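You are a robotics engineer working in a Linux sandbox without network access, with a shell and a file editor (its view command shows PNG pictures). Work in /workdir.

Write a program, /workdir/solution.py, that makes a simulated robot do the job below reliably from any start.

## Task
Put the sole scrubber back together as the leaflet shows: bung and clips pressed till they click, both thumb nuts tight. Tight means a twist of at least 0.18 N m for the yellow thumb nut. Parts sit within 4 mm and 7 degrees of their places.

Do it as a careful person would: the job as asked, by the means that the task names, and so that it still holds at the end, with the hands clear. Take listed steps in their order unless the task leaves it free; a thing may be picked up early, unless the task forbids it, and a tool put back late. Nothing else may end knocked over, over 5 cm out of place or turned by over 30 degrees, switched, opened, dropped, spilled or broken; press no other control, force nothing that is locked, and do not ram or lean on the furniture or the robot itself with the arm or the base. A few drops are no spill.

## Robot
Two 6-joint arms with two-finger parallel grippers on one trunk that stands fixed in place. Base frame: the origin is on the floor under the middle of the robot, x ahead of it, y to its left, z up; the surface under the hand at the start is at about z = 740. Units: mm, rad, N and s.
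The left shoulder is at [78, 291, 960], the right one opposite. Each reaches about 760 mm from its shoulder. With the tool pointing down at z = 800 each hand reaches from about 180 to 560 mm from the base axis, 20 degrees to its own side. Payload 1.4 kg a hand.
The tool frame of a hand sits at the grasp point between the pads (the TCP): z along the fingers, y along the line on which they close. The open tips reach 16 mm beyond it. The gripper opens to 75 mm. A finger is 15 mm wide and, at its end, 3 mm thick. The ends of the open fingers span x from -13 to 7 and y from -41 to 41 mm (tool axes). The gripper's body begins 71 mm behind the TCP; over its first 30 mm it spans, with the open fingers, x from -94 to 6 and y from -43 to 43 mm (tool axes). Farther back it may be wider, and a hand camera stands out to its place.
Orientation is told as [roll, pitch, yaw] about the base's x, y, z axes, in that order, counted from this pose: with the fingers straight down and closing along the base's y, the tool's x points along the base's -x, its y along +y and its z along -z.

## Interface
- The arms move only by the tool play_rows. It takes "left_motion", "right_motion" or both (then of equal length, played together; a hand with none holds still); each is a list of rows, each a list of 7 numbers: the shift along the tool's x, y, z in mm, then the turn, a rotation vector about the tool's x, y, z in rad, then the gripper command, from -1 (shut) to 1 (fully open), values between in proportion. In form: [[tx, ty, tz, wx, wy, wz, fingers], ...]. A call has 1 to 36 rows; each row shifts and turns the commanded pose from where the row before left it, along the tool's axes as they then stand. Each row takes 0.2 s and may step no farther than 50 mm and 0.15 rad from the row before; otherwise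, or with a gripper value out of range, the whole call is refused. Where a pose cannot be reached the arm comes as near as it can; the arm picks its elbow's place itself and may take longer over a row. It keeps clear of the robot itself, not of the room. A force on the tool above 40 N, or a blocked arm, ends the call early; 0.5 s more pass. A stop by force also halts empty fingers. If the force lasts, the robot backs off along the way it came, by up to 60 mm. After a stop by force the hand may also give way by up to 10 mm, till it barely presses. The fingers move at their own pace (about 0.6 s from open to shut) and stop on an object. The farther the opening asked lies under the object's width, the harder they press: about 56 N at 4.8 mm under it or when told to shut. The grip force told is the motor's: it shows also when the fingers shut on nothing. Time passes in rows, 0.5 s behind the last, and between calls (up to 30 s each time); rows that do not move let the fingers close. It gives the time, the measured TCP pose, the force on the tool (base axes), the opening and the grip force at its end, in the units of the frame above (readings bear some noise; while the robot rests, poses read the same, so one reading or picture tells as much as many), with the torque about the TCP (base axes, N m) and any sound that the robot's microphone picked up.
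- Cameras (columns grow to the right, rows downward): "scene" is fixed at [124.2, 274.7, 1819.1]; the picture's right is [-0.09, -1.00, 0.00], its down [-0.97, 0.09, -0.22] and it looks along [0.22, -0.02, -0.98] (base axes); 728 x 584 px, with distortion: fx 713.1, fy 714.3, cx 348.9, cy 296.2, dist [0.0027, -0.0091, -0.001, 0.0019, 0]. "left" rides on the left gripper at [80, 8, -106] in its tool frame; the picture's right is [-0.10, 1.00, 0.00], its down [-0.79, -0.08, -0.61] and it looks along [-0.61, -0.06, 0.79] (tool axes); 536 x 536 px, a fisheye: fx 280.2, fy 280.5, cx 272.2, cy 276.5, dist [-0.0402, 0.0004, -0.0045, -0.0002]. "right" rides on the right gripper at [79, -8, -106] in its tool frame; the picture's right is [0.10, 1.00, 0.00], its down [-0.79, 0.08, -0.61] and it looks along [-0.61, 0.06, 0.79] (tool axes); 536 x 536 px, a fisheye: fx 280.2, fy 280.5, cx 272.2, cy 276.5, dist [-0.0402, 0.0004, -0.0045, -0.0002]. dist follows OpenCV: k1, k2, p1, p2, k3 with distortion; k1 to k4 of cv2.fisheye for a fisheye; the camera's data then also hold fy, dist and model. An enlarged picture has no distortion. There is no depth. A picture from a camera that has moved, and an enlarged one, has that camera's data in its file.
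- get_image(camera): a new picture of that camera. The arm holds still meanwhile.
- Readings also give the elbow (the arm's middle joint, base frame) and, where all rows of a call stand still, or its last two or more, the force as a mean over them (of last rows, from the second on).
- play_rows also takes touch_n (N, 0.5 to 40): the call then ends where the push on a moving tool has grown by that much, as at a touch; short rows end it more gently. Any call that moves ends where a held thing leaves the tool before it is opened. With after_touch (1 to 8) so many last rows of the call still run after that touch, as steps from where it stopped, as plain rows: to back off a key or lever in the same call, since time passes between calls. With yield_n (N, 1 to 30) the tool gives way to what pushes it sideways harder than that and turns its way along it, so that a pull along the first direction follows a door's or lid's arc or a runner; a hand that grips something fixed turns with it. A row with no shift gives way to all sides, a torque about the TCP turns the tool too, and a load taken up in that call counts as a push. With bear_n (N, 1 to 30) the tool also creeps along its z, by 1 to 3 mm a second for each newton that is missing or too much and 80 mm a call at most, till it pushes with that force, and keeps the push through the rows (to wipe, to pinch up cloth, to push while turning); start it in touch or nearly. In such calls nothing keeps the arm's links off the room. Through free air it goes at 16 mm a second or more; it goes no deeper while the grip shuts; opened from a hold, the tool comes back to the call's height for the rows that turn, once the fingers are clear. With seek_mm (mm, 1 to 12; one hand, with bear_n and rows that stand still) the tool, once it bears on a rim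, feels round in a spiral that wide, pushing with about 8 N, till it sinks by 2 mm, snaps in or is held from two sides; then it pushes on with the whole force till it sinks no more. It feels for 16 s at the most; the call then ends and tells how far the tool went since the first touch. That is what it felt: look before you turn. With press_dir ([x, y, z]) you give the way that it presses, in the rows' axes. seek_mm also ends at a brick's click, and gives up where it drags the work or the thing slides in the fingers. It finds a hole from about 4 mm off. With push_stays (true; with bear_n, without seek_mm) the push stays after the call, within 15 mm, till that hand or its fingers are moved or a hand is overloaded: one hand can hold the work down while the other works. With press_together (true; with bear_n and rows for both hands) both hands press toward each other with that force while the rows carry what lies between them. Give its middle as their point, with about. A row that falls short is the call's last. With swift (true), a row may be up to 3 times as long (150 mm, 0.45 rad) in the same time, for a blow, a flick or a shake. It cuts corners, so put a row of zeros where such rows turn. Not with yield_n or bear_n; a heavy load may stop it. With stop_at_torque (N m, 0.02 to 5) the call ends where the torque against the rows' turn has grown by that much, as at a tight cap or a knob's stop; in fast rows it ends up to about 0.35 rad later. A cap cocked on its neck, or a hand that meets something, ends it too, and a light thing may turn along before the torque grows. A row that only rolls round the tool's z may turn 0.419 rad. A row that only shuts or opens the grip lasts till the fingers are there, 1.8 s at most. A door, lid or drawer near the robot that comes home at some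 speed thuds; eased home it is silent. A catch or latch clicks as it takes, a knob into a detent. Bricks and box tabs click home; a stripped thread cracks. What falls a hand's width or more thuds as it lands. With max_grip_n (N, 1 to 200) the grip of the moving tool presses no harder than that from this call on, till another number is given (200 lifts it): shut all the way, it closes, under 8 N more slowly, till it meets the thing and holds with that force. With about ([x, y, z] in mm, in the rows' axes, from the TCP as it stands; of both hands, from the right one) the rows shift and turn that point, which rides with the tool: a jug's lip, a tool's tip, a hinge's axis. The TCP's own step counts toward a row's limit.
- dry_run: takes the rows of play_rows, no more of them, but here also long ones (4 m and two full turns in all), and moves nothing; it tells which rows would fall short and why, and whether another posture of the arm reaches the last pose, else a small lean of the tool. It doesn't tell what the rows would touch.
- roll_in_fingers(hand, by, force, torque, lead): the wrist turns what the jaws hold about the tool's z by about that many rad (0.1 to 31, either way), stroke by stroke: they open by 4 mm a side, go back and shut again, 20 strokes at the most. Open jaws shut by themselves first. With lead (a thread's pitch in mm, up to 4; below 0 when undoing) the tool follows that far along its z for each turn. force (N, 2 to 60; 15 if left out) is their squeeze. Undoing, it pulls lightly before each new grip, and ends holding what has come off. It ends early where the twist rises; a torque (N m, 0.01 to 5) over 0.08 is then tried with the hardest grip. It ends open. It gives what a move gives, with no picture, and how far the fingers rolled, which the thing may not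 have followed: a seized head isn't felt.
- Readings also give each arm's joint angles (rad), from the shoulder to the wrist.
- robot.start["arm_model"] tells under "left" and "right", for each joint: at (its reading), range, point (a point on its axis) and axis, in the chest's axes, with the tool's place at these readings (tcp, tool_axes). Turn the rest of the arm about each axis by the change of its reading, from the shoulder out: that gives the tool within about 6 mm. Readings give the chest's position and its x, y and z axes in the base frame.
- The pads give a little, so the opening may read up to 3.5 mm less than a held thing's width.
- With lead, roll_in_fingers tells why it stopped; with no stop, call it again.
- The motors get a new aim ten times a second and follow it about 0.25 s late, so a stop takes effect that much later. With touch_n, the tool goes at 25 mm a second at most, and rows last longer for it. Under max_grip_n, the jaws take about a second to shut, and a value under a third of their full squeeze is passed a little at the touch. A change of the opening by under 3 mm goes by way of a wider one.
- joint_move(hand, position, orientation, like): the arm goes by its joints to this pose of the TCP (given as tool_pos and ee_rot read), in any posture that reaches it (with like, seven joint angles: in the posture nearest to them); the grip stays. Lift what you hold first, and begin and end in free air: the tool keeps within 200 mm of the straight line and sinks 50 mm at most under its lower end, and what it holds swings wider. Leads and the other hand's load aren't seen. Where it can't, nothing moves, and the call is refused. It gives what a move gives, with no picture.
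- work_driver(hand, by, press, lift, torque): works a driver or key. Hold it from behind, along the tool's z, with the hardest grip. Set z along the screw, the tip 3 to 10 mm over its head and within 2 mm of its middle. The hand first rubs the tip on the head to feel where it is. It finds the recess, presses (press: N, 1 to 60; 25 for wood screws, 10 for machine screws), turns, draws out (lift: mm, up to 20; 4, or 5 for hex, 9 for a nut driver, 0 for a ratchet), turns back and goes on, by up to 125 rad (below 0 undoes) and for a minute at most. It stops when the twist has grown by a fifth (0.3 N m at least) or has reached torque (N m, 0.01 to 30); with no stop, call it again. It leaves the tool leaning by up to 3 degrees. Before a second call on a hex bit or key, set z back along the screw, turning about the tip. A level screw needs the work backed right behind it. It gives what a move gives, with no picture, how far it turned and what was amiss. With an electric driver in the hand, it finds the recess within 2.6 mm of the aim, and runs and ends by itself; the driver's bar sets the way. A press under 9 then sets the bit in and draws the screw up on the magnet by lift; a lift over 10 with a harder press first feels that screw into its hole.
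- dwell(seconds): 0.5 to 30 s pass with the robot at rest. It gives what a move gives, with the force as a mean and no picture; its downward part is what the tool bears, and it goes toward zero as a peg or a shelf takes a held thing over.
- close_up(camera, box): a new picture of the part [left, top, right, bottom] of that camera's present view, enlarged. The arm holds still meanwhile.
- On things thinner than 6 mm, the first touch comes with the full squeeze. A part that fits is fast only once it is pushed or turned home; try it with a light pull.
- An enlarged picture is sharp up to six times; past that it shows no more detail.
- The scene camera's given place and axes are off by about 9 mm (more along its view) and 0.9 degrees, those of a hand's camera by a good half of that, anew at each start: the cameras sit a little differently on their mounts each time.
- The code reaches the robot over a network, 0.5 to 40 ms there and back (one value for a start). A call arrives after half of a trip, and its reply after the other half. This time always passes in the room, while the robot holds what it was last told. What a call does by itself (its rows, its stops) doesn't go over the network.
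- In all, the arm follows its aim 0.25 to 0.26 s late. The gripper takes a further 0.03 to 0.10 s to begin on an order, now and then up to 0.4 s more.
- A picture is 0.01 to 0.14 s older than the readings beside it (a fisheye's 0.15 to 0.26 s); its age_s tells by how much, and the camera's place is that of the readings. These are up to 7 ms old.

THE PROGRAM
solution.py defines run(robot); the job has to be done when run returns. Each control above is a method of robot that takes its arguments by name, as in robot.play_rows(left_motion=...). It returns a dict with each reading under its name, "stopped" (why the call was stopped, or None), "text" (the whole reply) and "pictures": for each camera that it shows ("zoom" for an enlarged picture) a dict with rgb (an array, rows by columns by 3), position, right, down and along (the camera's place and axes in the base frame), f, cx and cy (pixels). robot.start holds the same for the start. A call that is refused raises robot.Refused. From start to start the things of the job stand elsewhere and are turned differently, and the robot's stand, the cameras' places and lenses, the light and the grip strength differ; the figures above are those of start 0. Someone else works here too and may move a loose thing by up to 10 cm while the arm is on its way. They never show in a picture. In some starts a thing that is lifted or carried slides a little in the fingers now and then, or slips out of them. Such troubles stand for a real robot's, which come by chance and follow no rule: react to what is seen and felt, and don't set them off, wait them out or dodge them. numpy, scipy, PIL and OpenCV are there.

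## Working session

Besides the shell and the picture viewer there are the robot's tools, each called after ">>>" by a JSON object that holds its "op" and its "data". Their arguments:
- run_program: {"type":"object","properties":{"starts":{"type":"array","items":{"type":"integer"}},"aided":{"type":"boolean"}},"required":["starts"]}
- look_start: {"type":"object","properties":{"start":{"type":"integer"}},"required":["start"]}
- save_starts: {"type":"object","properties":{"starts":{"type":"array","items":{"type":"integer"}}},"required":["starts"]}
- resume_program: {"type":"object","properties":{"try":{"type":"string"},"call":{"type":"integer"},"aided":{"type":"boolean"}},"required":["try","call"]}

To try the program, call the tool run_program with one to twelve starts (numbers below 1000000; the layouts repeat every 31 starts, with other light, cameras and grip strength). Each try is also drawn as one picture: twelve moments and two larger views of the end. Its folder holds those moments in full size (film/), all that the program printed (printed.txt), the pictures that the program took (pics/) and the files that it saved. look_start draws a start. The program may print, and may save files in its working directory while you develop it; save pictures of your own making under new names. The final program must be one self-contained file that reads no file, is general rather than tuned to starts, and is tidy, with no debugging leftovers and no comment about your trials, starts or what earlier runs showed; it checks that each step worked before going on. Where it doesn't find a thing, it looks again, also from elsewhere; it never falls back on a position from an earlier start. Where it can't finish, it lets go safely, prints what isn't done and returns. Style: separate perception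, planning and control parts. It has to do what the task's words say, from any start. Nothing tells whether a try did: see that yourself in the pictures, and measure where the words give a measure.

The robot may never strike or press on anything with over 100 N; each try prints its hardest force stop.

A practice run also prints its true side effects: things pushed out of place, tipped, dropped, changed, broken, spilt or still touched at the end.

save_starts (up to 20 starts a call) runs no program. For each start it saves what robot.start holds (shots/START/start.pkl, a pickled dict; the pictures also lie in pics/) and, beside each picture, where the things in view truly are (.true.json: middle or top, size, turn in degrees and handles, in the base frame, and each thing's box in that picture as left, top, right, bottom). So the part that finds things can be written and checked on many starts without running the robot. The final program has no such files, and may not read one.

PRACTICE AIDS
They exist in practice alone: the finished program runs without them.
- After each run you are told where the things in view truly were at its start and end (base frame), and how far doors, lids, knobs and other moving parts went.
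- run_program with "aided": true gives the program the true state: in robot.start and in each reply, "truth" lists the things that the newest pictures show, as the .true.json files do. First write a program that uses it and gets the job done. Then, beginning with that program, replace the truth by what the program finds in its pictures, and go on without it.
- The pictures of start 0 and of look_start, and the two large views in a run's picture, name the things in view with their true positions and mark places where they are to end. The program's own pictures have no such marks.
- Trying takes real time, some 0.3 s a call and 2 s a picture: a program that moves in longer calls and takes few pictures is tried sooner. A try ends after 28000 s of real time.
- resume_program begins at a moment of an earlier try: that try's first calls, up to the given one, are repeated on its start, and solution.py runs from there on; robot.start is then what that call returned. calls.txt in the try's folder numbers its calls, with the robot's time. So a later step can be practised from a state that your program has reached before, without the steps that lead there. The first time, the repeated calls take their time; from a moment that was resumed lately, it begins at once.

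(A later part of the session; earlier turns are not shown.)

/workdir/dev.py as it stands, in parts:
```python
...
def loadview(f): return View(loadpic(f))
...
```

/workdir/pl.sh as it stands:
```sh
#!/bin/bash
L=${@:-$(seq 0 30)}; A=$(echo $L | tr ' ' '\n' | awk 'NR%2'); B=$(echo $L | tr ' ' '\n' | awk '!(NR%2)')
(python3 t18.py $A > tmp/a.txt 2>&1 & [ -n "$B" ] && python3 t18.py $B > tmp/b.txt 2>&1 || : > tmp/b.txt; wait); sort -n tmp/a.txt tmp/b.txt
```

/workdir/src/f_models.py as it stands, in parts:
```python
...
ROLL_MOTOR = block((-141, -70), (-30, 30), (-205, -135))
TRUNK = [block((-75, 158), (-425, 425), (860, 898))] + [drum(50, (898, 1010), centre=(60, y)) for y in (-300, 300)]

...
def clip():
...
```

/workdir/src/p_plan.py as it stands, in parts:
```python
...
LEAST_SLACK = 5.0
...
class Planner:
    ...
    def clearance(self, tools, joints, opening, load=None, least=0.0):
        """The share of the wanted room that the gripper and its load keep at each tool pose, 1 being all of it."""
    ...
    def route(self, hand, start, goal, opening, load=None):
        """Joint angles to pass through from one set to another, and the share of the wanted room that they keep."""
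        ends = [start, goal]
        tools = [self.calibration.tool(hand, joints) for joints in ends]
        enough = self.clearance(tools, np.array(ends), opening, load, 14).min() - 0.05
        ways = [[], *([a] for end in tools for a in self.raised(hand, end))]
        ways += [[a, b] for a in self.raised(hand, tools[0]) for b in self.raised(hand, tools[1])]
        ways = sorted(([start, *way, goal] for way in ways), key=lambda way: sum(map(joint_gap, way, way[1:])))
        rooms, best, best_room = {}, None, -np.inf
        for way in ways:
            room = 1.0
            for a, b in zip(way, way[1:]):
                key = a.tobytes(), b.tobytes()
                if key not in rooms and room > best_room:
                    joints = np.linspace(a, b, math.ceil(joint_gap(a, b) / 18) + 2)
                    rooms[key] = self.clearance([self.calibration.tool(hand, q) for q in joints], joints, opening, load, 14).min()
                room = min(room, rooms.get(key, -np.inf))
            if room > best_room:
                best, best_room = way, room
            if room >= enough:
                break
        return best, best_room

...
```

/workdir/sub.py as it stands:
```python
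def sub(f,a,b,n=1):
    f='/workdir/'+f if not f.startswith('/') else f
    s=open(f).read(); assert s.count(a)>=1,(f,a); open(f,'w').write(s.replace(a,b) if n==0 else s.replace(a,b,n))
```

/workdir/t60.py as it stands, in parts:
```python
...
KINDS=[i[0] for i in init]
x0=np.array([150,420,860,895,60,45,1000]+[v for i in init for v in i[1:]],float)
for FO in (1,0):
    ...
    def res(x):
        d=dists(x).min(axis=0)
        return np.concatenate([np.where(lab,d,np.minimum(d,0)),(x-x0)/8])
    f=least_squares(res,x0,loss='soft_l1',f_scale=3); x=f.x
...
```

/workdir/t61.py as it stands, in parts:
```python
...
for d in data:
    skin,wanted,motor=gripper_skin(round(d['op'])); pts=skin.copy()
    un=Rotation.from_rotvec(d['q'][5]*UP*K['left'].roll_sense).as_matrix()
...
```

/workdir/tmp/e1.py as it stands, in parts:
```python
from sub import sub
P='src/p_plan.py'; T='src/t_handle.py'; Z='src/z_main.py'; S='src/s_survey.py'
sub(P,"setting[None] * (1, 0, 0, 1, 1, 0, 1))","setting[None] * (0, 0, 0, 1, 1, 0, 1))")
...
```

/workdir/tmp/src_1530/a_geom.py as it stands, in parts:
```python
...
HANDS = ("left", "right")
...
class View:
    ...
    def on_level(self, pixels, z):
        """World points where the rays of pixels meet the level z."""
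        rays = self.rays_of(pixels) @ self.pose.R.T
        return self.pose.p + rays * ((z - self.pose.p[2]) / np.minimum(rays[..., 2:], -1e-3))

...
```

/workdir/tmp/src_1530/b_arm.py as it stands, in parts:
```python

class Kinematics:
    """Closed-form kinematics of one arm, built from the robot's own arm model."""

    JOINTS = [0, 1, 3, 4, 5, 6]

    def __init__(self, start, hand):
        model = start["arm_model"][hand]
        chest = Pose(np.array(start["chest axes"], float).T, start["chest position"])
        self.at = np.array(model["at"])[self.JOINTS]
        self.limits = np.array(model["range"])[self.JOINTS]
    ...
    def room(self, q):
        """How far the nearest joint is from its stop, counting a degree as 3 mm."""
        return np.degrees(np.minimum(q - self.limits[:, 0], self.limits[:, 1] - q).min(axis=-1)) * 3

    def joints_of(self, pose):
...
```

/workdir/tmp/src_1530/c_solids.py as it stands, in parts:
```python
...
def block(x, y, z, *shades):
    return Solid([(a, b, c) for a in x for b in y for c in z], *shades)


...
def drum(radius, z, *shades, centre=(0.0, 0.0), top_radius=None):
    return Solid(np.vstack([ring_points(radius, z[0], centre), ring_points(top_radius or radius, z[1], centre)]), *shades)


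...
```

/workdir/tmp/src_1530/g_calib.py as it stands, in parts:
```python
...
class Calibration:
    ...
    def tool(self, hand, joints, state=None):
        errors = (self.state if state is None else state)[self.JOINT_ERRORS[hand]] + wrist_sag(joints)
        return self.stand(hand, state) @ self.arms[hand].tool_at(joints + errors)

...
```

```bash
cd /workdir && sed -i "s/gripper_skin(round(d\['op'\]))/gripper_skin(75)/" t61.py && python3 t61.py | head -16; python3 - <<'E'
from dev import *
v=loadview('start0/pics/000_scene.png')
for z in (850,890): print(z,v.on_level(np.array([[232,447],[728,397],[582,572],[550,572]],float),z))
E
```

```text
(694, 900, 3)
[157.56 429.34 799.24 857.42  71.69  44.34 996.58] 4286.66685509061
[-28.89 -15.21  -7.8    0.15   5.3    7.15   9.19 105.83] [-5.03 -4.68 -4.23 -3.58 -2.95 -2.42 -0.45 -0.16 -0.11  0.35]
106 [131.  44. 963.] [ 7. 38. 16.] [ 89.  11.  95.  84. 129. 107.] 75 [135.   7. 980.] [  64.  -24. 1208.]
94 [ 48. -32. 952.] [-98.  66. -45.] [ 97.  19.  98.  73. 129. -75.] 26 [157.  27. 980.] [  16.   49. 1152.]
16 [  68.  283. 1013.] [ 103.  -23. -104.] [ 20. -48. 136.  60.  87.  -5.] 50 [206. 240. 980.] [ 123.  277. 1207.]
14 [ 120.  298. 1011.] [ 75.  12. -95.] [  2. -22. 135.  63.  90.   6.] 26 [201. 292. 920.] [ 231.  294. 1162.]
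13 [ 93. 246. 959.] [  72.   23. -125.] [ 32. -50. 153.  46. 124.  42.] 75 [231. 273. 920.] [ 119.  264. 1133.]
11 [ 98. 251. 929.] [  72.   23. -104.] [ 41. -55. 156.  51. 135.  53.] 26 [223. 280. 920.] [ 103.  263. 1124.]
10 [ 116. -268.  980.] [  72.  -23. -104.] [ 24. -52. 143.  63. 141.  59.] 75 [ 219. -344.  980.] [ 114. -276. 1178.]
10 [167. -40. 818.] [  7. -38.  16.] [ 42.  17. 130.  32.  67.  94.] 26 [204. -27. 830.] [ 269. -110. 1040.]
9 [ 110. -337.  981.] [ 103.   23. -136.] [-58. -32. 144.  36.  90.  -0.] 26 [ 176. -484.  920.] [ 128. -408. 1147.]
9 [167. 252. 867.] [-12.  43.  -2.] [-12.  -9. 148.  52.  69.  64.] 50 [206. 232. 870.] [ 241.  339. 1078.]
9 [ 122. -282.  953.] [ 103.   -3. -125.] [ 16.  -3. 144.  38.  90.   1.] 50 [ 223. -251.  830.] [ 261. -241. 1071.]
9 [ 157. -119.  791.] [-98. -66. -58.] [ 69.  60.  70.  57. 100. -56.] 75 [274. -70. 755.] [ 231. -142.  981.]
9 [166. 382. 817.] [  7. -38.  16.] [-13.   5. 142.  43. 102. -51.] 26 [198. 404. 830.] [ 279.  352. 1051.]
850 [[ 147.99  428.85  850.  ]
 [ 152.02 -240.38  850.  ]
 [ -49.82   -8.67  850.  ]
 [ -46.04   32.08  850.  ]]
890 [[ 147.01  422.49  890.  ]
 [ 150.87 -219.12  890.  ]
 [ -42.64    3.02  890.  ]
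 [ -39.02   42.1   890.  ]]
```

```bash
cd /workdir && python3 - <<'E'
import pickle,glob
seen=set()
for f in sorted(glob.glob('runs/017_*/log.pkl')):
    d=pickle.load(open(f,'rb'))
    for n,name,kw,r in d['log']:
        for l in r['text'].split('\n'):
            if 'out of reach' in l or 'short' in l: print(f[5:18],n,l[:230],'|',r['stopped'])
        if r['stopped'] and r['stopped'][:25] not in seen: seen.add(r['stopped'][:25]); print('   STOP',f[5:18],n,r['stopped'])
    keys=set(k for *_,r in d['log'] for k in r)
print(keys)
E
sed -i "s/^init=.*/init=[('f',0,38,10,12),('f',-10,40,-15,20),('f',-5,50,-52,25),('f',-44,45,-48,28),('f',-83,50,-55,25),('s',-10,25,-75,25),('c',87,8,-120,25),('c',50,4,-119,17),('t',-44,0,-120,40),('t',-44,0,-190,45),('t',-44,0,-240,40)]/; s/^for FO in .*/for FO in (0,):/; /if FO==0: x0/d; s/^x0=np.array(\[150,420,860,895,60,45,1000\]/x0=np.array([150,428,805,850,60,45,970]/; s/(x-x0)\/8/(x-x0)\/2/" t60.py && python3 t60.py
```

```text
   STOP 017_start0/lo 318 stopped in row 27 (left hand): the held thing left the tool; the commanded pose is now the measured one
   STOP 017_start0/lo 319 stopped in row 20 (left hand): the held thing left the tool; the commanded pose is now the measured one
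   STOP 017_start0/lo 322 stopped in row 10 (left hand): the torque grew by the amount asked; the commanded pose is now the measured one
   STOP 017_start0/lo 383 stopped in row 33 (left hand): the held thing left the tool; the commanded pose is now the measured one
017_start1/lo 46 left hand out of reach, approached as far as the arm can: row 5 (row 5: the arm would meet the robot's body; short by 3.0 mm and 0.017 rad) | None
017_start1/lo 57 left hand out of reach, approached as far as the arm can: row 1 (row 1: the arm would meet the robot's body; short by 8.0 mm and 0.017 rad) | None
017_start1/lo 78 left hand out of reach, approached as far as the arm can: row 11 (row 11: the arm would meet the robot's body; short by 12.0 mm and 0.087 rad) | None
   STOP 017_start1/lo 233 stopped in row 3 (right hand): the arm was blocked; the commanded pose is now the measured one
   STOP 017_start1/lo 305 stopped in row 15 (right hand): the held thing left the tool; the commanded pose is now the measured one
017_start1/lo 398 left hand out of reach, approached as far as the arm can: row 17 (row 17: the arm would meet the robot's body; short by 20.0 mm and 0.0 rad) | None
017_start1/lo 401 left hand out of reach, approached as far as the arm can: row 2 (row 2: the arm would meet the robot's body; short by 4.0 mm and 0.0 rad) | None
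017_start1/lo 413 left hand out of reach, approached as far as the arm can: row 5 (row 5: the arm would meet the robot's body; short by 4.0 mm and 0.0 rad) | None
017_start1/lo 416 left hand out of reach, approached as far as the arm can: row 1 (row 1: the arm would meet the robot's body; short by 23.0 mm and 0.035 rad) | None
017_start1/lo 418 left hand out of reach, approached as far as the arm can: row 1 (row 1: the arm would meet the robot's body; short by 13.0 mm and 0.035 rad) | None
017_start1/lo 427 left hand out of reach, approached as far as the arm can: row 1 (row 1: the arm would meet the robot's body; short by 23.0 mm and 0.07 rad) | None
017_start1/lo 428 left hand out of reach, approached as far as the arm can: row 1 (row 1: the arm would meet the robot's body; short by 14.0 mm and 0.052 rad) | None
017_start1/lo 429 left hand out of reach, approached as far as the arm can: row 1 (row 1: the arm would meet the robot's body; short by 10.0 mm and 0.017 rad) | None
017_start1/lo 430 left hand out of reach, approached as far as the arm can: row 1 (row 1: the arm would meet the robot's body; short by 10.0 mm and 0.0 rad) | None
017_start1/lo 438 left hand out of reach, approached as far as the arm can: row 1 (row 1: the arm would meet the robot's body; short by 9.0 mm and 0.017 rad) | None
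017_start1/lo 439 left hand out of reach, approached as far as the arm can: row 1 (row 1: the arm would meet the robot's body; short by 8.0 mm and 0.0 rad) | None
017_start1/lo 440 left hand out of reach, approached as far as the arm can: row 1 (row 1: the arm would meet the robot's body; short by 11.0 mm and 0.0 rad) | None
017_start1/lo 441 left hand out of reach, approached as far as the arm can: row 1 (row 1: the arm would meet the robot's body; short by 12.0 mm and 0.017 rad) | None
017_start1/lo 442 left hand out of reach, approached as far as the arm can: row 1 (row 1: the arm would meet the robot's body; short by 13.0 mm and 0.017 rad) | None
017_start1/lo 450 left hand out of reach, approached as far as the arm can: row 1 (row 1: the arm would meet the robot's body; short by 4.0 mm and 0.017 rad) | None
017_start1/lo 452 left hand out of reach, approached as far as the arm can: row 1 (row 1: the arm would meet the robot's body; short by 17.0 mm and 0.017 rad) | None
017_start1/lo 453 left hand out of reach, approached as far as the arm can: row 1 (row 1: the arm would meet the robot's body; short by 12.0 mm and 0.035 rad) | None
017_start1/lo 454 left hand out of reach, approached as far as the arm can: row 1 (row 1: the arm would meet the robot's body; short by 11.0 mm and 0.017 rad) | None
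017_start1/lo 457 left hand out of reach, approached as far as the arm can: row 9 (row 9: the arm can't take that pose from this posture; short by 10.0 mm and 0.0 rad) | None
017_start1/lo 462 left hand out of reach, approached as far as the arm can: row 4 (row 4: the arm can't take that pose from this posture; short by 24.0 mm and 0.017 rad) | None
017_start1/lo 464 left hand out of reach, approached as far as the arm can: row 5 (row 5: the arm would meet the robot's body; short by 38.0 mm and 0.105 rad) | None
017_start1/lo 465 left hand out of reach, approached as far as the arm can: row 10 (row 10: joint 4 at its end (1 is at the shoulder); short by 12.0 mm and 0.0 rad) | None
017_start1/lo 466 left hand out of reach, approached as far as the arm can: row 1 (row 1: joint 4 at its end (1 is at the shoulder); short by 41.0 mm and 0.0 rad) | None
   STOP 017_start1/lo 467 stopped in row 14 (left hand): the force on the tool passed its limit at 40 N (the readings are from after the stop); the commanded pose is now the measured one
   STOP 017_start1/lo 469 stopped in row 3 (left hand): the force on the tool passed its limit at 46 N (the readings are from after the stop); the commanded pose is now the measured one
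   STOP 017_start1/lo 485 stopped in row 4 (left hand): the force on the tool passed its limit at 40 N (the readings are from after the stop); the commanded pose is now the measured one
   STOP 017_start16/l 142 stopped in row 34 (left hand): the held thing left the tool; the commanded pose is now the measured one
   STOP 017_start16/l 143 stopped in row 26 (left hand): the held thing left the tool; the commanded pose is now the measured one
   STOP 017_start16/l 266 stopped in row 13 (left hand): the torque grew by the amount asked; the commanded pose is now the measured one
   STOP 017_start16/l 269 stopped in row 8 (left hand): the torque grew by the amount asked; the commanded pose is now the measured one
   STOP 017_start18/l 224 stopped in row 5 (right hand): the arm was blocked; the commanded pose is now the measured one
   STOP 017_start18/l 291 stopped in row 29 (left hand): the held thing left the tool; the commanded pose is now the measured one
   STOP 017_start2/lo 234 stopped in row 11 (left hand): the held thing left the tool; the commanded pose is now the measured one
   STOP 017_start2/lo 345 stopped in row 25 (left hand): the held thing left the tool; the commanded pose is now the measured one
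   STOP 017_start2/lo 350 stopped in row 5 (left hand): the torque grew by the amount asked; the commanded pose is now the measured one
   STOP 017_start2/lo 405 stopped in row 23 (left hand): the held thing left the tool; the commanded pose is now the measured one
   STOP 017_start21/l 327 stopped in row 35 (left hand): the held thing left the tool; the commanded pose is now the measured one
   STOP 017_start21/l 329 stopped in row 28 (left hand): the held thing left the tool; the commanded pose is now the measured one
   STOP 017_start21/l 392 stopped in row 24 (left hand): the held thing left the tool; the commanded pose is now the measured one
{'left_tool_pos', '5.28 times; it has an f, cx and cy of its own', '3.01 times; it has an f, cx and cy of its own', 'left_elbow', 'right_tool_pos', 'right_force', 'left_joint angles', 'stopped in row 4 (left hand)', 'right_opening', '2.76 times; it has an f, cx and cy of its own', 'left_mean force', 'pictures', '2.33 times; it has an f, cx and cy of its own', 'left_opening', '5.63 times; it has an f, cx and cy of its own', 'left_moment', '2.88 times; it has an f, cx and cy of its own', 'chest axes', 'left_grasp_force', 'right_moment', "right joints allow a turn about the tool's z of", 'right_grasp_force', 'right_joint angles', 'right_ee_rot', 'chest position', 'right_mean force', 'right_elbow', 'stopped in row 20 (left hand)', '5.60 times; it has an f, cx and cy of its own', 'left_force', '5.21 times; it has an f, cx and cy of its own', "left joints allow a turn about the tool's z of", 'real_s', '5.23 times; it has an f, cx and cy of its own', '5.36 times; it has an f, cx and cy of its own', 'text', '2.89 times; it has an f, cx and cy of its own', '4.82 times; it has an f, cx and cy of its own', 'taken', '5.25 times; it has an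 f, cx and cy of its own', 'stopped', 'truth', 'left_ee_rot', 'time_s', '1.76 times; it has an f, cx and cy of its own', 'stopped in row 10 (left hand)', 'stopped in row 24 (left hand)'}
0 1792.3450265311237 [150.87 424.29 797.97 853.94  61.58  49.5  967.33]
[[  -2.   34.    9.   21.]
 [  -6.   38.  -14.   26.]
 [  -3.   50.  -53.   25.]
 [ -44.   41.  -45.   30.]
 [ -82.   47.  -60.   29.]
 [  -8.   25.  -75.   26.]
 [  89.    9. -121.   24.]
 [  55.    3. -120.   21.]
 [ -46.    2. -121.   43.]
 [ -43.   -2. -190.   43.]
 [ -44.    0. -240.   40.]]
[-13.64  -5.    -3.24   0.11   3.33   5.81  99.41] [-2.07 -1.27 -0.96 -0.61 -0.01] [ 38  37  17  15  65  87   4  11  26  29   0   1 120   9   2   3]
```

```bash
cd /workdir
cat > /tmp/e.py <<'E'
from sub import sub
sub('src/b_arm.py','''class Kinematics:
    """Closed-form''','''# The robot keeps some balls round its open hand (middle, radius) off its own body (boxes with a margin).
HAND_BALLS = np.array([(x, side * y, z, radius) for side in (-1, 1) for x, y, z, radius in (
    (-2, 34, 9, 21), (-6, 38, -14, 26), (-3, 50, -53, 25), (-44, 41, -45, 30), (-82, 47, -60, 29), (-8, 25, -75, 26),
    (89, 9, -121, 24), (55, 3, -120, 21), (-46, 0, -121, 43), (-43, 0, -190, 43), (-44, 0, -240, 40))], float)
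OWN_BODY = (((-75, -424, 798), (151, 424, 854), 0), ((-45, 0, 850), (-45, 0, 1400), 75),
            *(((62, y, 850), (62, y, 967), 50) for y in (-300, 300)))


class Kinematics:
    """Closed-form''')
sub('src/b_arm.py','''        """How far the nearest joint is from its stop, counting a degree as 3 mm."""
        return np.degrees(np.minimum(q - self.limits[:, 0], self.limits[:, 1] - q).min(axis=-1)) * 3
''','''        """For a stack of joint angles, how far the hand is from the body and the joints from their stops (3 mm a degree)."""
        balls = self.tool(HAND_BALLS[:, :3])
        for point, axis, angles in list(zip(self.points, self.axes, (q - self.at).T))[::-1]:
            balls = (balls - point) @ Rotation.from_rotvec(-angles[:, None] * axis).as_matrix() + point
        gaps = [np.linalg.norm(balls - np.clip(balls, low, high), axis=-1) - margin for low, high, margin in OWN_BODY]
        stops = np.degrees(np.minimum(q - self.limits[:, 0], self.limits[:, 1] - q)) * 3
        return np.minimum((np.min(gaps, axis=0) - HAND_BALLS[:, 3]).min(axis=1) - 3, stops.min(axis=1))
''')
sub('src/f_models.py','''TRUNK = [block((-75, 158), (-425, 425), (860, 898))] + [drum(50, (898, 1010), centre=(60, y)) for y in (-300, 300)]''',
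'''TRUNK = [block((-75, 152), (-428, 428), (800, 852))] + [drum(48, (852, 1010), centre=(60, y)) for y in (-300, 300)]''')
sub('src/p_plan.py','''                    rooms[key] = self.clearance([self.calibration.tool(hand, q) for q in joints], joints, opening, load, 14).min()
''','''                    clear = self.clearance([self.calibration.tool(hand, q) for q in joints], joints, opening, load, 14)
                    rooms[key] = min(clear.min(), self.calibration.arms[hand].room(joints).min() / LEAST_SLACK)
''')
E
PYTHONPATH=. python3 /tmp/e.py && cat > t62.py <<'E'
from dev import *
data=pickle.load(open('tmp/selfcol.pkl','rb'))
start=pickle.load(open('runs/018_start1/log.pkl','rb'))['start']
K={h:Kinematics(start,h) for h in HANDS}
r=np.array([K[d['hand']].room(d['q'][None])[0] for d in data]); lab=np.array([d['lab'] for d in data])
print(np.percentile(r[lab==1],[0,2,10,50,90,98,100]),np.sort(r[lab==0])[:8])
E
python3 t62.py; time ./pl.sh
```

```text
[-74.23 -16.42 -10.2   -3.47  -0.25   1.63   5.19] [-66.83 -53.92 -50.19 -44.84 -37.24 -30.35 -18.   -17.05]
 0 bu l15 0.1|si l15 0.3|br l15 0.2|cl l15 0.2|cl r30* 3.1>l15 0.1|br l22 0.1|br l30 1.0|nu l15 0.0 Sl17 0.1|nu l22 0.1 Sl17 0.3|bo r22 0.1| 5
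 1 bu l15 0.3|si r~ 2.2>r15 0.1|br l15 0.2|cl r15 0.1|cl r-7* 1.8>r15 0.1|br r15 0.0|br l22 2.1|nu NONE[  16. -144.] Sl17 0.1|nu r-30 0.9 Sr17 0.1|bo r15 0.0| 25
 2 bu l15 0.2|si l7 0.2|br l15 0.2|cl l7 0.2|cl l45 0.6|br l15 0.0|br l22 0.2|nu l7 0.2 Sl17 0.1|nu l38 0.3 Sl17 0.1|bo l15 0.0| 2
 3 bu l15 0.1|si l15 0.2|br l15 0.2|cl l15 0.8|cl l45 0.6|br r~ 2.3>l22 0.1|br r30 0.3|nu r22 0.1 Sr17 0.4|nu r45 0.4 Sl17 0.2|bo r15 0.0| 11
 4 bu l15 0.1|si l0 0.3|br l15 0.2|cl r15 0.1|cl l~ 1.8>l15 0.1|br r30 0.4|br r45 0.5|nu r45 0.7 Sl17 0.1|nu r22 0.2 Sr17 0.3|bo r15 0.1| 29
 5 bu l15 0.1|si l15 0.1|br l15 0.2|cl l22 0.2|cl r~ 1.6>l15 0.1|br r45* 0.6|br l38 0.3|nu l15 0.0 Sl17 0.1|nu l22 0.2 Sl17 0.4|bo l45* 1.1| 38
 6 bu l15 0.1|si l15 0.0|br l22 1.1|cl l15 0.2|cl l38 1.8|br l22 1.1|br l15 0.0|nu l15 0.1 Sl17 0.1|nu -- Sl17 0.1|bo l15 0.0| 3
 7 bu l15 0.1|si l15 0.1|br l15 2.7|cl l15 0.2|cl l15 0.2|br l38 0.3|br NONE[ 43. 136.]|nu l30 0.2 Sl17 0.4|nu r45 1.5 Sl15 1.0|bo r30 0.2| 29
 8 bu l45 2.3>l15 0.1|si l15 0.1|br l15 0.2|cl l-30 1.0|cl r15 0.1|br r22 0.2|br r45 0.5|nu l22 0.3 Sl17 0.5|nu r22 0.1 Sr17 0.3|bo r60* 1.1| 5
 9 bu l15 0.1|si l7 0.2|br l15 0.2|cl l7 1.8|cl l30* 1.8>l15 0.2|br r22 0.1|br l38 0.3|nu l0 0.8 Sl17 0.1|nu r15 0.0 Sr17 0.2|bo r60 0.7| 4
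10 bu l15 0.1|si l15 0.0|br l15 2.8|cl l22 0.3|cl l15 0.1|br r45 0.4|br r60 4.9>l30 0.2|nu l38 0.3 Sl17 0.4|nu r38 0.3 Sr16 1.1|bo r15 0.0| 26
11 bu l15 0.1|si l15 0.1|br l15 0.2|cl l15 0.4|cl NONE[-41. 126.]|br r30 0.2|br r~ 2.7>l22 0.2|nu l22 0.1 Sl17 0.3|nu r30 0.2 Sr17 0.4|bo r15 0.1| 25
12 bu l15 0.1|si l22 0.3|br l15 0.2|cl l15 0.7|cl l~ 1.8>l15 0.2|br l15 0.0|br l38 0.3|nu l15 0.0 Sl17 0.1|nu l15 0.0 Sl17 0.1|bo r15 0.0| 31
13 bu l15 0.1|si NONE[  54. -149.]|br l15 0.2|cl l15* 1.6>l22 0.2|cl l~ 3.1>r60 1.1|br l15 0.0|br l15 0.1|nu l15 0.0 Sl17 0.1|nu l15 0.1 Sl17 0.1|bo l22 0.1| 26
14 bu l15 0.1|si l15 0.1|br l15 0.2|cl l15 0.2|cl r22 0.3|br r45 0.4|br l30 0.2|nu r45 1.3 Sr16 0.8|nu r15 1.3>l30 0.2 Sl17 0.6|bo r15 0.0| 3
15 bu r38 1.6>r15 0.2|si r15 0.2|br r38 2.8|cl r-7 1.3|cl r7 1.5|br r15 0.0|br r-7 0.5|nu r15 0.0 Sr17 0.1|nu NONE[ 200. -144.] Sr17 0.1|bo r15 0.1| 36
16 bu l15 0.1|si l15 0.1|br l15 0.3|cl l22 0.3|cl l-7* 1.8>l15 0.1|br l22 0.1|br l15 0.1|nu l15 0.1 Sl17 0.1|nu l7 0.1 Sl17 0.1|bo l7 0.2| 3
17 bu l45 2.1>r15 0.6|si l30 0.3|br NONE[-260.   34.]|cl l53 2.8>r15 0.1|cl NONE[139.  52.]|br r15 0.1|br r45 0.7|nu r15 0.2 Sr17 0.1|nu r45 1.2 Sl10 3.3|bo r15 0.0| 35
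18 bu l15 0.1|si l15 0.1|br l15 0.3|cl l45 0.6|cl r22 0.2|br r38 0.3|br r53 1.0|nu l30 0.3 Sl17 0.6|nu r38 0.4 Sr16 0.8|bo r15 0.0| 4
19 bu l22 1.7|si r22 0.2|br l15 0.4|cl r15 0.3|cl r~ 2.9>r15 0.3|br r22 0.1|br r30* 0.4|nu r15 0.1 Sr17 0.2|nu r30 0.2 Sl17 0.8|bo r38 0.3| 18
20 bu l15 0.1|si l-7 2.3|br l15 0.2|cl NONE[ -86. -186.]|cl r~ 3.4>r15 0.1|br r38 0.7|br l22 0.2|nu l15 0.0 Sl17 0.1|nu r22 0.1 Sl17 0.1|bo r15 0.0| 22
21 bu l15 0.1|si l15 0.6|br l15 0.2|cl r7 2.7|cl l7 2.2|br r30 0.2|br l30 1.4|nu l-7 0.9 Sl17 0.1|nu r45 0.5 Sl17 0.1|bo r15 0.0| 4
22 bu l45 1.7>r7 0.2|si NONE[-395. -134.]|br NONE[-276.   68.]|cl r22 1.8|cl r22 1.6|br r30 0.3|br r30 0.3|nu r15 0.0 Sr17 0.1|nu r30 0.2 Sr16 0.8|bo r15 0.1| 23
23 bu l15 0.1|si l15 0.1|br l15 0.2|cl r~ 2.0>r15 0.1|cl r53 4.0>r22 0.2|br r22 0.2|br r38* 0.6|nu r22 0.1 Sr17 0.3|nu r38 0.4 Sl17 0.4|bo r15 0.0| 13
24 bu l15 0.1|si l15 0.1|br l15 0.2|cl r15 0.1|cl l15 0.1|br r38 0.3|br l~ 4.2>l15* 0.1|nu r30 0.2 Sr17 0.7|nu r45 1.8>l15 0.0 Sl17 0.1|bo l45* 1.5| 14
25 bu l15 0.1|si l15 0.1|br l15 0.9|cl l15 0.2|cl l38 1.7|br l30 0.2|br r38 0.3|nu l30 0.2 Sl17 0.6|nu NONE[  2. 159.] Sr16 0.8|bo r15 0.0| 4
26 bu r38 1.5>r15 0.2|si NONE[-294. -146.]|br NONE[-273.   53.]|cl r15 0.1|cl r~ 4.5>r15 0.2|br r15 0.1|br r22 0.2|nu r38 0.4 Sr17 0.3|nu r15 0.1 Sr17 0.1|bo r15 0.0| 35
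27 bu l15 0.1|si l15 0.1|br l15 0.3|cl l22* 1.7>l15 0.2|cl l15 0.1|br l22 0.1|br r45 0.4|nu l15 0.0 Sl17 0.1|nu r45 0.4 Sl17 0.3|bo l22 0.1| 3
28 bu l15 0.1|si l15 0.1|br l15 0.4|cl l15 0.2|cl r45* 2.2>l15 0.1|br l38 0.4|br r22 1.4>l22* 0.2|nu l22 0.1 Sl17 0.4|nu l38 0.4 Sl14 1.2|bo r30 0.2| 5
29 bu l15 0.1|si l7 0.4|br l15 0.2|cl l15 0.2|cl l30 1.2|br r38 0.4|br l22 0.3|nu r-15 1.6 Sl17 0.4|nu r45 0.6 Sl17 0.1|bo r15 0.0| 3
30 bu l15 0.2|si l15 0.1|br l15 0.2|cl l22* 2.3>l15 0.4|cl r~ 2.3>r15 0.1|br r15 0.1|br l15 0.9|nu r15 0.0 Sr17 0.1|nu r30 0.3 Sl17 0.3|bo r15 0.0| 26
real	4m33.215s
user	7m40.235s
sys	0m45.105s
```

```bash
cd /workdir && tail -2 runs/018_start1/notes.txt && for s in 16 18; do grep -E "STROKES|twist|stopped after" runs/017_start$s/notes.txt | sed 's/  */ /g' | cut -c1-170; done | head -100
```

```text
[  0  279s] 700 278.9252290725708
[  0  279s] end
[117 784s] STROKES left 17 2.6 tilt 165.0 10 0 None
[142 1209s] stopped after 108.7
[143 1231s] stopped after 53.3
[147 1277s] twist 20 2 (-79.0, 59.0, 0, 879.0) lag 1.8 off [ 0. -0.4 -2.4] work 0.30 F [ 4. 1. -0.] Mz 0.22 open 28.9 grip 16.5 []
[148 1280s] twist 20 4 (-79.0, 59.0, 0, 879.0) lag 1.6 off [-0.3 -0.2 -2.2] work 0.28 F [ 4. 0. -0.] Mz 0.24 open 28.9 grip 16.5 []
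[149 1283s] twist 20 6 (-79.0, 59.0, 0, 879.0) lag 1.7 off [-0.7 0.1 -2. ] work 0.26 F [ 5. -0. 0.] Mz 0.28 open 28.9 grip 17.6 []
[150 1286s] twist 20 8 (-79.0, 59.0, 0, 879.0) lag 1.6 off [-0.4 0.2 -1.9] work 0.27 F [ 4. 0. -1.] Mz 0.23 open 28.9 grip 18.0 []
[151 1291s] twist 20 10 (-79.0, 59.0, 0, 879.0) lag 2.0 off [-1. 0.3 -2.2] work 0.27 F [ 4. -0. 0.] Mz 0.23 open 29.3 grip 18.3 []
[152 1296s] twist 20 12 (-79.0, 59.0, 0, 879.0) lag 1.8 off [-1.2 0.6 -2.2] work 0.17 F [ 3. -0. -2.] Mz 0.21 open 29.3 grip 18.6 []
[157 1315s] twist 200 2 (-80.0, 59.0, 0, 879.0) lag 2.2 off [ 0.2 -0.4 -1.4] work 0.41 F [ 3. 1. -0.] Mz 0.37 open 28.1 grip 50.4 []
[158 1320s] twist 200 4 (-81.0, 59.0, 0, 879.0) lag 3.0 off [ 0. -0.4 -1.4] work 0.57 F [ 4. -0. -0.] Mz 0.4 open 28.1 grip 50.9 []
[159 1324s] twist 200 6 (-83.0, 59.0, 0, 879.0) lag 3.2 off [ 0.3 -0.3 -1.4] work 0.60 F [ 3. -1. 0.] Mz 0.49 open 28.1 grip 51.2 []
[160 1330s] twist 200 8 (-84.0, 59.0, 0, 879.0) lag 3.4 off [ 0.1 -0.5 -1.4] work 0.64 F [ 5. -0. 0.] Mz 0.56 open 28.1 grip 51.3 []
[161 1335s] twist 200 10 (-86.0, 59.0, 0, 879.0) lag 3.7 off [ 0.4 -0.5 -1.4] work 0.59 F [ 3. -2. -0.] Mz 0.54 open 28.1 grip 51.2 []
[162 1339s] twist 200 12 (-88.0, 59.0, 0, 879.0) lag 3.9 off [ 0.4 -0.3 -1.5] work 0.66 F [ 2. -1. 0.] Mz 0.57 open 28.1 grip 50.9 []
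[163 1343s] twist 200 14 (-89.0, 59.0, 0, 879.0) lag 4.3 off [ 0.4 -0.2 -1. ] work 0.80 F [ 4. -1. -1.] Mz 0.63 open 28.1 grip 51.1 []
[164 1347s] twist 200 16 (-91.0, 59.0, 0, 879.0) lag 4.4 off [ 0.5 -0.4 -1.5] work 0.83 F [ 4. -0. -1.] Mz 0.65 open 28.1 grip 50.9 []
[165 1351s] twist 200 18 (-93.0, 59.0, 0, 879.0) lag 4.5 off [ 0.4 -0.4 -1.6] work 0.78 F [ 2. -2. -0.] Mz 0.71 open 28.1 grip 50.4 []
[166 1356s] twist 200 20 (-94.0, 59.0, 0, 879.0) lag 4.7 off [ 0.4 -0.4 -1.5] work 0.85 F [ 4. -1. 1.] Mz 0.74 open 28.1 grip 50.6 []
[167 1361s] twist 200 22 (-96.0, 59.0, 0, 879.0) lag 5.3 off [ 0.6 -0.4 -1.5] work 0.98 F [ 5. -1. 0.] Mz 0.76 open 28.1 grip 50.8 []
[168 1365s] twist 200 24 (-97.0, 59.0, 0, 879.0) lag 5.5 off [ 0.6 -0.4 -1.3] work 0.99 F [ 8. -1. 1.] Mz 0.92 open 28.1 grip 51.0 []
[169 1370s] twist 200 26 (-99.0, 59.0, 0, 879.0) lag 5.6 off [ 0.9 -0.4 -1.5] work 0.99 F [ 4. -1. -0.] Mz 0.86 open 28.1 grip 50.7 []
[170 1374s] twist 200 28 (-100.0, 59.0, 0, 879.0) lag 6.0 off [ 0.7 -0.4 -0.9] work 1.10 F [ 4. -1. -1.] Mz 0.87 open 28.1 grip 50.6 []
[171 1379s] twist 200 30 (-102.0, 59.0, 0, 879.0) lag 6.0 off [ 0.8 -0.3 -1. ] work 1.10 F [ 4. -1. -0.] Mz 0.89 open 28.1 grip 51.1 []
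[206 1513s] STROKES left 17 2.6 tilt 165.0 10 2 0.15
[266 2034s] stopped after 77.4
[269 2050s] stopped after 38.0
[272 2064s] stopped after 6.1
[276 2078s] twist 20 2 (-132.0, 59.0, 0, 879.0) lag 1.3 off [-0. 0.9 -1. ] work 0.23 F [2. 0. 0.] Mz 0.17 open 29.3 grip 16.9 []
[277 2082s] twist 20 4 (-132.0, 59.0, 0, 879.0) lag 1.6 off [-0.3 1. -1. ] work 0.31 F [ 3. -2. 0.] Mz 0.12 open 28.9 grip 16.5 []
[278 2086s] twist 20 6 (-132.0, 59.0, 0, 879.0) lag 0.9 off [-0.2 1. -0.9] work -0.01 F [ 3. -1. 0.] Mz 0.13 open 28.9 grip 20.5 []
[279 2090s] twist 20 8 (-132.0, 59.0, 0, 879.0) lag 1.5 off [-0.7 1.3 -0.7] work 0.16 F [ 2. -1. 0.] Mz 0.1 open 28.9 grip 20.0 []
[280 2093s] twist 20 10 (-132.0, 59.0, 0, 879.0) lag 1.5 off [-0.7 1.5 -0.9] work 0.09 F [ 1. -2. -1.] Mz 0.13 open 28.5 grip 18.6 []
[281 2097s] twist 20 12 (-132.0, 59.0, 0, 879.0) lag 1.4 off [-0.9 1.8 -0.9] work 0.11 F [ 2. -0. -2.] Mz 0.11 open 28.1 grip 17.6 []
[286 2109s] twist 200 2 (-133.0, 59.0, 0, 879.0) lag 1.7 off [-0.7 1.2 -0.5] work 0.28 F [ 3. -0. -1.] Mz 0.21 open 28.9 grip 51.0 []
[287 2112s] twist 200 4 (-135.0, 59.0, 0, 879.0) lag 2.0 off [-0.8 1.2 -0.5] work 0.30 F [ 5. -1. -1.] Mz 0.27 open 28.9 grip 51.2 []
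[288 2115s] twist 200 6 (-136.0, 59.0, 0, 879.0) lag 2.3 off [-0.8 1.1 -0.5] work 0.30 F [ 2. -1. -3.] Mz 0.26 open 28.9 grip 51.3 []
[289 2118s] twist 200 8 (-138.0, 59.0, 0, 879.0) lag 2.6 off [-0.7 1.1 -0.5] work 0.42 F [ 2. -1. -2.] Mz 0.3 open 28.9 grip 51.1 []
[290 2122s] twist 200 10 (-139.0, 59.0, 0, 879.0) lag 3.1 off [-0.4 1.1 -0.6] work 0.49 F [ 2. -1. -2.] Mz 0.32 open 28.9 grip 50.9 []
[291 2125s] twist 200 12 (-141.0, 59.0, 0, 879.0) lag 2.9 off [-0.1 1.2 -0.6] work 0.46 F [ 0. -1. -4.] Mz 0.41 open 28.9 grip 50.9 []
[292 2128s] twist 200 14 (-143.0, 59.0, 0, 879.0) lag 3.3 off [-0.4 1.1 -0.6] work 0.55 F [ 3. -2. -0.] Mz 0.38 open 28.9 grip 51.1 []
[293 2131s] twist 200 16 (-145.0, 59.0, 0, 879.0) lag 3.5 off [-0.2 1.2 -0.6] work 0.60 F [ 3. -2. -2.] Mz 0.42 open 28.9 grip 50.9 []
[294 2133s] twist 200 18 (-146.0, 59.0, 0, 879.0) lag 3.5 off [ 0.1 1.1 -0.6] work 0.63 F [ 3. -2. -2.] Mz 0.47 open 28.9 grip 51.0 []
[295 2136s] twist 200 20 (-148.0, 59.0, 0, 879.0) lag 3.8 off [ 0.2 1.4 -0.6] work 0.70 F [ 3. -2. -1.] Mz 0.49 open 28.9 grip 51.2 []
[296 2138s] twist 200 22 (-150.0, 59.0, 0, 879.0) lag 3.9 off [ 0.4 1.4 -0.4] work 0.75 F [ 3. -1. 0.] Mz 0.53 open 28.9 grip 51.3 []
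[297 2140s] twist 200 24 (-151.0, 59.0, 0, 879.0) lag 4.2 off [ 0.6 1.4 -0.7] work 0.84 F [ 3. -1. 0.] Mz 0.56 open 28.9 grip 51.2 []
[298 2143s] twist 200 26 (-153.0, 59.0, 0, 879.0) lag 4.2 off [ 0.5 1.3 -0.8] work 0.80 F [ 4. -2. -0.] Mz 0.54 open 28.9 grip 51.1 []
[299 2145s] twist 200 28 (-154.0, 59.0, 0, 879.0) lag 4.7 off [ 0.5 1.3 -0.7] work 0.92 F [ 2. -1. -0.] Mz 0.63 open 28.9 grip 50.7 []
[300 2147s] twist 200 30 (-154.0, 59.0, 0, 879.0) lag 3.9 off [ 0.4 1.1 -0.7] work 0.70 F [ 4. -3. -0.] Mz 0.53 open 28.5 grip 51.2 []
[265 1386s] STROKES left 17 3.1 tilt 135.0 10 0 None
[291 1799s] stopped after 63.8
[296 1862s] stopped after 0.6
[340 1994s] STROKES right 16 3.3 tilt 128.0 10 0 None
[372 2412s] stopped after 1.0
```

```bash
cd /workdir && grep -E "STROKES|stroke (0|1|5|10|15|1[6-9]|2.) |final|stopped after|away" runs/017_start21/notes.txt runs/017_start29/notes.txt -h | sed 's/  */ /g' | cut -c1-170
```

```text
[300 1556s] STROKES left 17 2.6 tilt 165.0 10 0 None
[307 1607s] stroke 0 (106.0, 66.0, 0, 886.0) lag 0.5 off [-1.5 0.3 -2. ] work 0.01 F [ 0. -1. -1.] Mz 0.07 open 27.6 grip 12.9 []
[309 1631s] stroke 1 (-14.0, 66.0, 0, 886.0) lag 0.6 off [ 1.8 -0. 2.6] work 0.27 F [-3. 0. 0.] Mz 0.05 open 29.0 grip 13.3 []
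[314 1691s] stroke 5 (-121.0, 64.0, 0, 884.0) lag 0.6 off [ 3.2 -0.1 1.4] work 0.39 F [-2. 1. -0.] Mz 0.02 open 27.3 grip 11.8 []
[319 1796s] stroke 10 (2.0, 62.0, 0, 882.0) lag 0.8 off [2. 0. 0.6] work 0.75 F [-5. 2. -1.] Mz 0.06 open 28.9 grip 12.8 []
[324 1909s] stroke 15 (123.0, 60.0, 0, 880.0) lag 0.9 off [ 1.8 0.4 -0.5] work 0.63 F [-4. 1. -1.] Mz 0.08 open 29.5 grip 6.2 []
[325 1922s] stroke 16 (14.0, 59.0, 0, 879.0) lag 1.1 off [3.2 0.6 1.1] work 0.57 F [-2. 0. -0.] Mz 0.06 open 27.3 grip 10.7 []
[326 1937s] stroke 17 (-107.0, 59.0, 0, 879.0) lag 1.2 off [ 1.5 0.2 -0.2] work 0.83 F [-5. 1. -1.] Mz 0.06 open 28.9 grip 11.6 []
[327 1956s] stopped after 120.0
[327 1956s] stroke 18 (-150.0, 59.0, 0, 879.0) lag 0.1 off [17.3 -1.3 2.4] work 0.42 F [-5. 3. -1.] Mz 0.05 open 10.8 grip 0.3 []
[328 1971s] stopped after 62.7
[328 1971s] stroke 19 (-151.0, 59.0, 0, 879.0) lag 57.5 off [11.8 13. 6.4] work 0.01 F [-0. -2. 0.] Mz 0.0 open 14.7 grip 3.0 []
[329 1989s] stopped after 120.0
[329 1989s] stroke 20 (-151.0, 59.0, 0, 879.0) lag 0.0 off [17.1 -3.1 8.5] work 0.46 F [ 3. -3. 1.] Mz 0.05 open 1.4 grip 0.3 []
[332 2029s] stopped after 12.5
[332 2029s] final (-153.0, 59.0, 0, 879.0) lag 2.7 off [0.6 7.3 3.6] work -0.18 F [-2. 0. 0.] Mz -0.01 open 27.3 grip 22.7 []
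[335 2035s] away (-153.0, 59.0, 0, 879.0) lag -12.7 off [-2.5 -4.8 49.5] work -0.10 F [-1. 0. -2.] Mz -0.04 open 41.3 grip 0.1 []
[366 2136s] STROKES left 17 2.6 tilt 165.0 10 0 None
[370 2151s] stroke 0 (-103.0, 66.0, 0, 886.0) lag 0.5 off [ 0.9 0.8 -3.5] work 0.12 F [-2. 0. -3.] Mz 0.02 open 28.9 grip 13.1 []
[372 2171s] stroke 1 (136.0, 66.0, 0, 886.0) lag 0.2 off [0.5 0.5 0.6] work -0.09 F [-1. -0. -0.] Mz 0.02 open 27.6 grip 9.5 []
[377 2244s] stroke 5 (18.0, 64.0, 0, 884.0) lag 0.5 off [-0.8 0.8 1.2] work -0.13 F [-4. -0. 0.] Mz 0.05 open 29.1 grip 13.8 []
[382 2332s] stroke 10 (137.0, 62.0, 0, 882.0) lag 0.7 off [-2.4 -0. 1.4] work -0.11 F [-4. 1. 0.] Mz 0.06 open 27.6 grip 12.1 []
[387 2437s] stroke 15 (-89.0, 60.0, 0, 880.0) lag 1.0 off [-1.1 0.3 1.3] work -0.19 F [-4. 2. -0.] Mz 0.03 open 27.6 grip 9.8 []
[388 2463s] stroke 16 (153.0, 59.0, 0, 879.0) lag 1.0 off [-0.5 0. 1.5] work -0.14 F [-5. 1. -1.] Mz 0.03 open 29.1 grip 13.5 []
[389 2491s] stroke 17 (46.0, 59.0, 0, 879.0) lag 0.8 off [-0.7 -0.3 1.5] work -0.19 F [-6. 2. 0.] Mz 0.09 open 27.4 grip 10.8 []
[390 2517s] stroke 18 (-1.0, 59.0, 0, 879.0) lag 1.0 off [7.6 4.7 2.3] work -0.42 F [-3. -0. -0.] Mz 0.12 open 27.4 grip 7.7 []
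[391 2530s] stopped after 50.2
[391 2530s] stroke 19 (-1.0, 59.0, 0, 879.0) lag 69.9 off [ 0.2 20. 5. ] work 0.01 F [-1. 1. 0.] Mz -0.05 open 6.0 grip 0.3 []
[392 2540s] stopped after 96.2
[392 2540s] stroke 20 (-6.0, 59.0, 0, 879.0) lag 23.9 off [13.9 13. 5.6] work 0.04 F [ 3. -1. 2.] Mz -0.04 open 14.0 grip 0.1 []
[395 2557s] final (-6.0, 59.0, 0, 879.0) lag 1.9 off [-1.4 3.4 -0.4] work 0.20 F [ 1. -1. 1.] Mz 0.07 open 27.9 grip 21.2 []
[398 2564s] away (-6.0, 59.0, 0, 879.0) lag -12.2 off [-0. -9.6 41.5] work 0.13 F [-1. 0. -2.] Mz -0.01 open 41.0 grip 0.1 []
[106 592s] STROKES left 17 2.8 tilt 150.0 14 0 None
[111 642s] stroke 0 (151.0, 66.0, 0, 886.0) lag 0.8 off [-0.5 0.2 -2.6] work 2.73 F [-4. 2. -2.] Mz 0.1 open 27.5 grip 15.0 []
[113 672s] stroke 1 (31.0, 66.0, 0, 886.0) lag 0.4 off [ 1.1 -0.2 -0.9] work 1.37 F [0. 1. 0.] Mz -0.01 open 29.2 grip 12.8 []
[118 779s] stroke 5 (-88.0, 64.0, 0, 884.0) lag 0.2 off [-0.1 0.6 -2.2] work 0.35 F [-7. 3. 0.] Mz 0.08 open 29.0 grip 12.2 []
[123 885s] stroke 10 (34.0, 62.0, 0, 882.0) lag 0.8 off [-1. 0.7 -4. ] work 3.52 F [-4. 1. 0.] Mz 0.03 open 29.2 grip 13.3 []
[128 990s] stroke 15 (156.0, 60.0, 0, 880.0) lag 0.6 off [-2.5 1.1 -4.7] work 5.28 F [-4. 2. -0.] Mz 0.08 open 28.3 grip 9.2 []
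[129 1017s] stroke 16 (37.0, 59.0, 0, 879.0) lag 0.9 off [-1.6 0.5 -5. ] work 6.03 F [-3. 0. 0.] Mz 0.07 open 29.4 grip 12.7 []
[130 1046s] stroke 17 (-77.0, 59.0, 0, 879.0) lag 0.6 off [-2.2 1. -3.9] work 5.17 F [ 0. -1. 0.] Mz 0.05 open 27.7 grip 9.9 []
[131 1075s] stroke 18 (-114.0, 59.0, 0, 879.0) lag 1.4 off [-1.3 1.7 -4.3] work 7.62 F [-2. -0. -0.] Mz 0.22 open 28.1 grip 13.9 []
[132 1100s] stroke 19 (-115.0, 59.0, 0, 879.0) lag 1.4 off [-8. -0.5 -4. ] work 5.80 F [-3. 2. 0.] Mz 0.11 open 27.3 grip 14.3 []
[133 1122s] stroke 20 (-120.0, 59.0, 0, 879.0) lag 1.0 off [-8.3 0.5 -4.4] work 6.69 F [-4. 2. 0.] Mz 0.13 open 27.5 grip 11.3 []
[136 1160s] stopped after 12.1
[136 1160s] final (-121.0, 59.0, 0, 879.0) lag 2.9 off [-0.5 -8.6 -5.1] work -0.01 F [-0. 1. 0.] Mz 0.0 open 27.3 grip 21.5 []
[139 1167s] away (-121.0, 59.0, 0, 879.0) lag -12.2 off [ -3.1 -31. 32.9] work -0.02 F [ 2. 0. -2.] Mz -0.04 open 41.4 grip 0.0 []
[165 1257s] STROKES left 17 2.6 tilt 165.0 8 0 0.1
[171 1299s] stroke 0 (-137.0, 66.0, 0, 886.0) lag 0.1 off [ 0.6 0.2 -1.3] work -0.05 F [-3. 1. 0.] Mz 0.04 open 28.1 grip 10.0 []
[173 1326s] stroke 1 (103.0, 66.0, 0, 886.0) lag -0.2 off [3.3 1.1 1.4] work -0.11 F [-4. 1. -1.] Mz 0.09 open 29.4 grip 10.8 []
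[181 1434s] stroke 5 (-12.0, 64.0, 0, 884.0) lag -0.1 off [4.1 1.6 0.2] work -0.14 F [-2. -1. 0.] Mz 0.03 open 27.5 grip 9.7 []
[191 1536s] stroke 10 (108.0, 62.0, 0, 882.0) lag -0.4 off [ 5.9 2.1 -1.1] work -0.04 F [-5. -1. 0.] Mz 0.1 open 29.4 grip 5.9 []
[201 1682s] stroke 15 (-113.0, 60.0, 0, 880.0) lag -0.6 off [ 8.1 3.1 -1.5] work -0.06 F [-4. -3. 1.] Mz 0.05 open 27.9 grip 7.7 []
[203 1712s] stroke 16 (130.0, 59.0, 0, 879.0) lag -0.7 off [ 8.8 3.3 -1.5] work -0.12 F [ 0. -4. 1.] Mz 0.08 open 27.3 grip 7.6 []
[205 1735s] stroke 17 (24.0, 59.0, 0, 879.0) lag -0.7 off [11. 4.7 -0.9] work -0.13 F [-1. -2. -0.] Mz 0.07 open 24.6 grip 5.9 []
[207 1749s] stopped after 52.0
[207 1749s] stroke 18 (-19.0, 59.0, 0, 879.0) lag 68.1 off [ 1.6 11. -2.4] work 0.03 F [-1. 2. -1.] Mz -0.1 open 27.3 grip 8.6 []
[209 1758s] stopped after 3.7
[209 1758s] stroke 19 (-27.0, 59.0, 0, 879.0) lag 116.3 off [-0.6 0.9 2.1] work 0.13 F [-3. 3. -2.] Mz -0.23 open 27.3 grip 9.4 []
[211 1767s] stopped after 6.9
[211 1767s] stroke 20 (-28.0, 59.0, 0, 879.0) lag 113.1 off [0.2 1.1 1.8] work 0.12 F [-2. -0. -1.] Mz -0.04 open 27.5 grip 6.2 []
[214 1797s] stopped after 7.8
[214 1797s] final (-36.0, 59.0, 0, 879.0) lag 7.2 off [0.5 1.3 2.1] work 0.10 F [ 0. -0. 0.] Mz -0.03 open 28.1 grip 23.8 []
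[217 1805s] away (-36.0, 59.0, 0, 879.0) lag -7.5 off [ 4.2 -8.4 45.8] work -0.01 F [ 0. 0. -1.] Mz -0.02 open 41.2 grip 0.1 []
```

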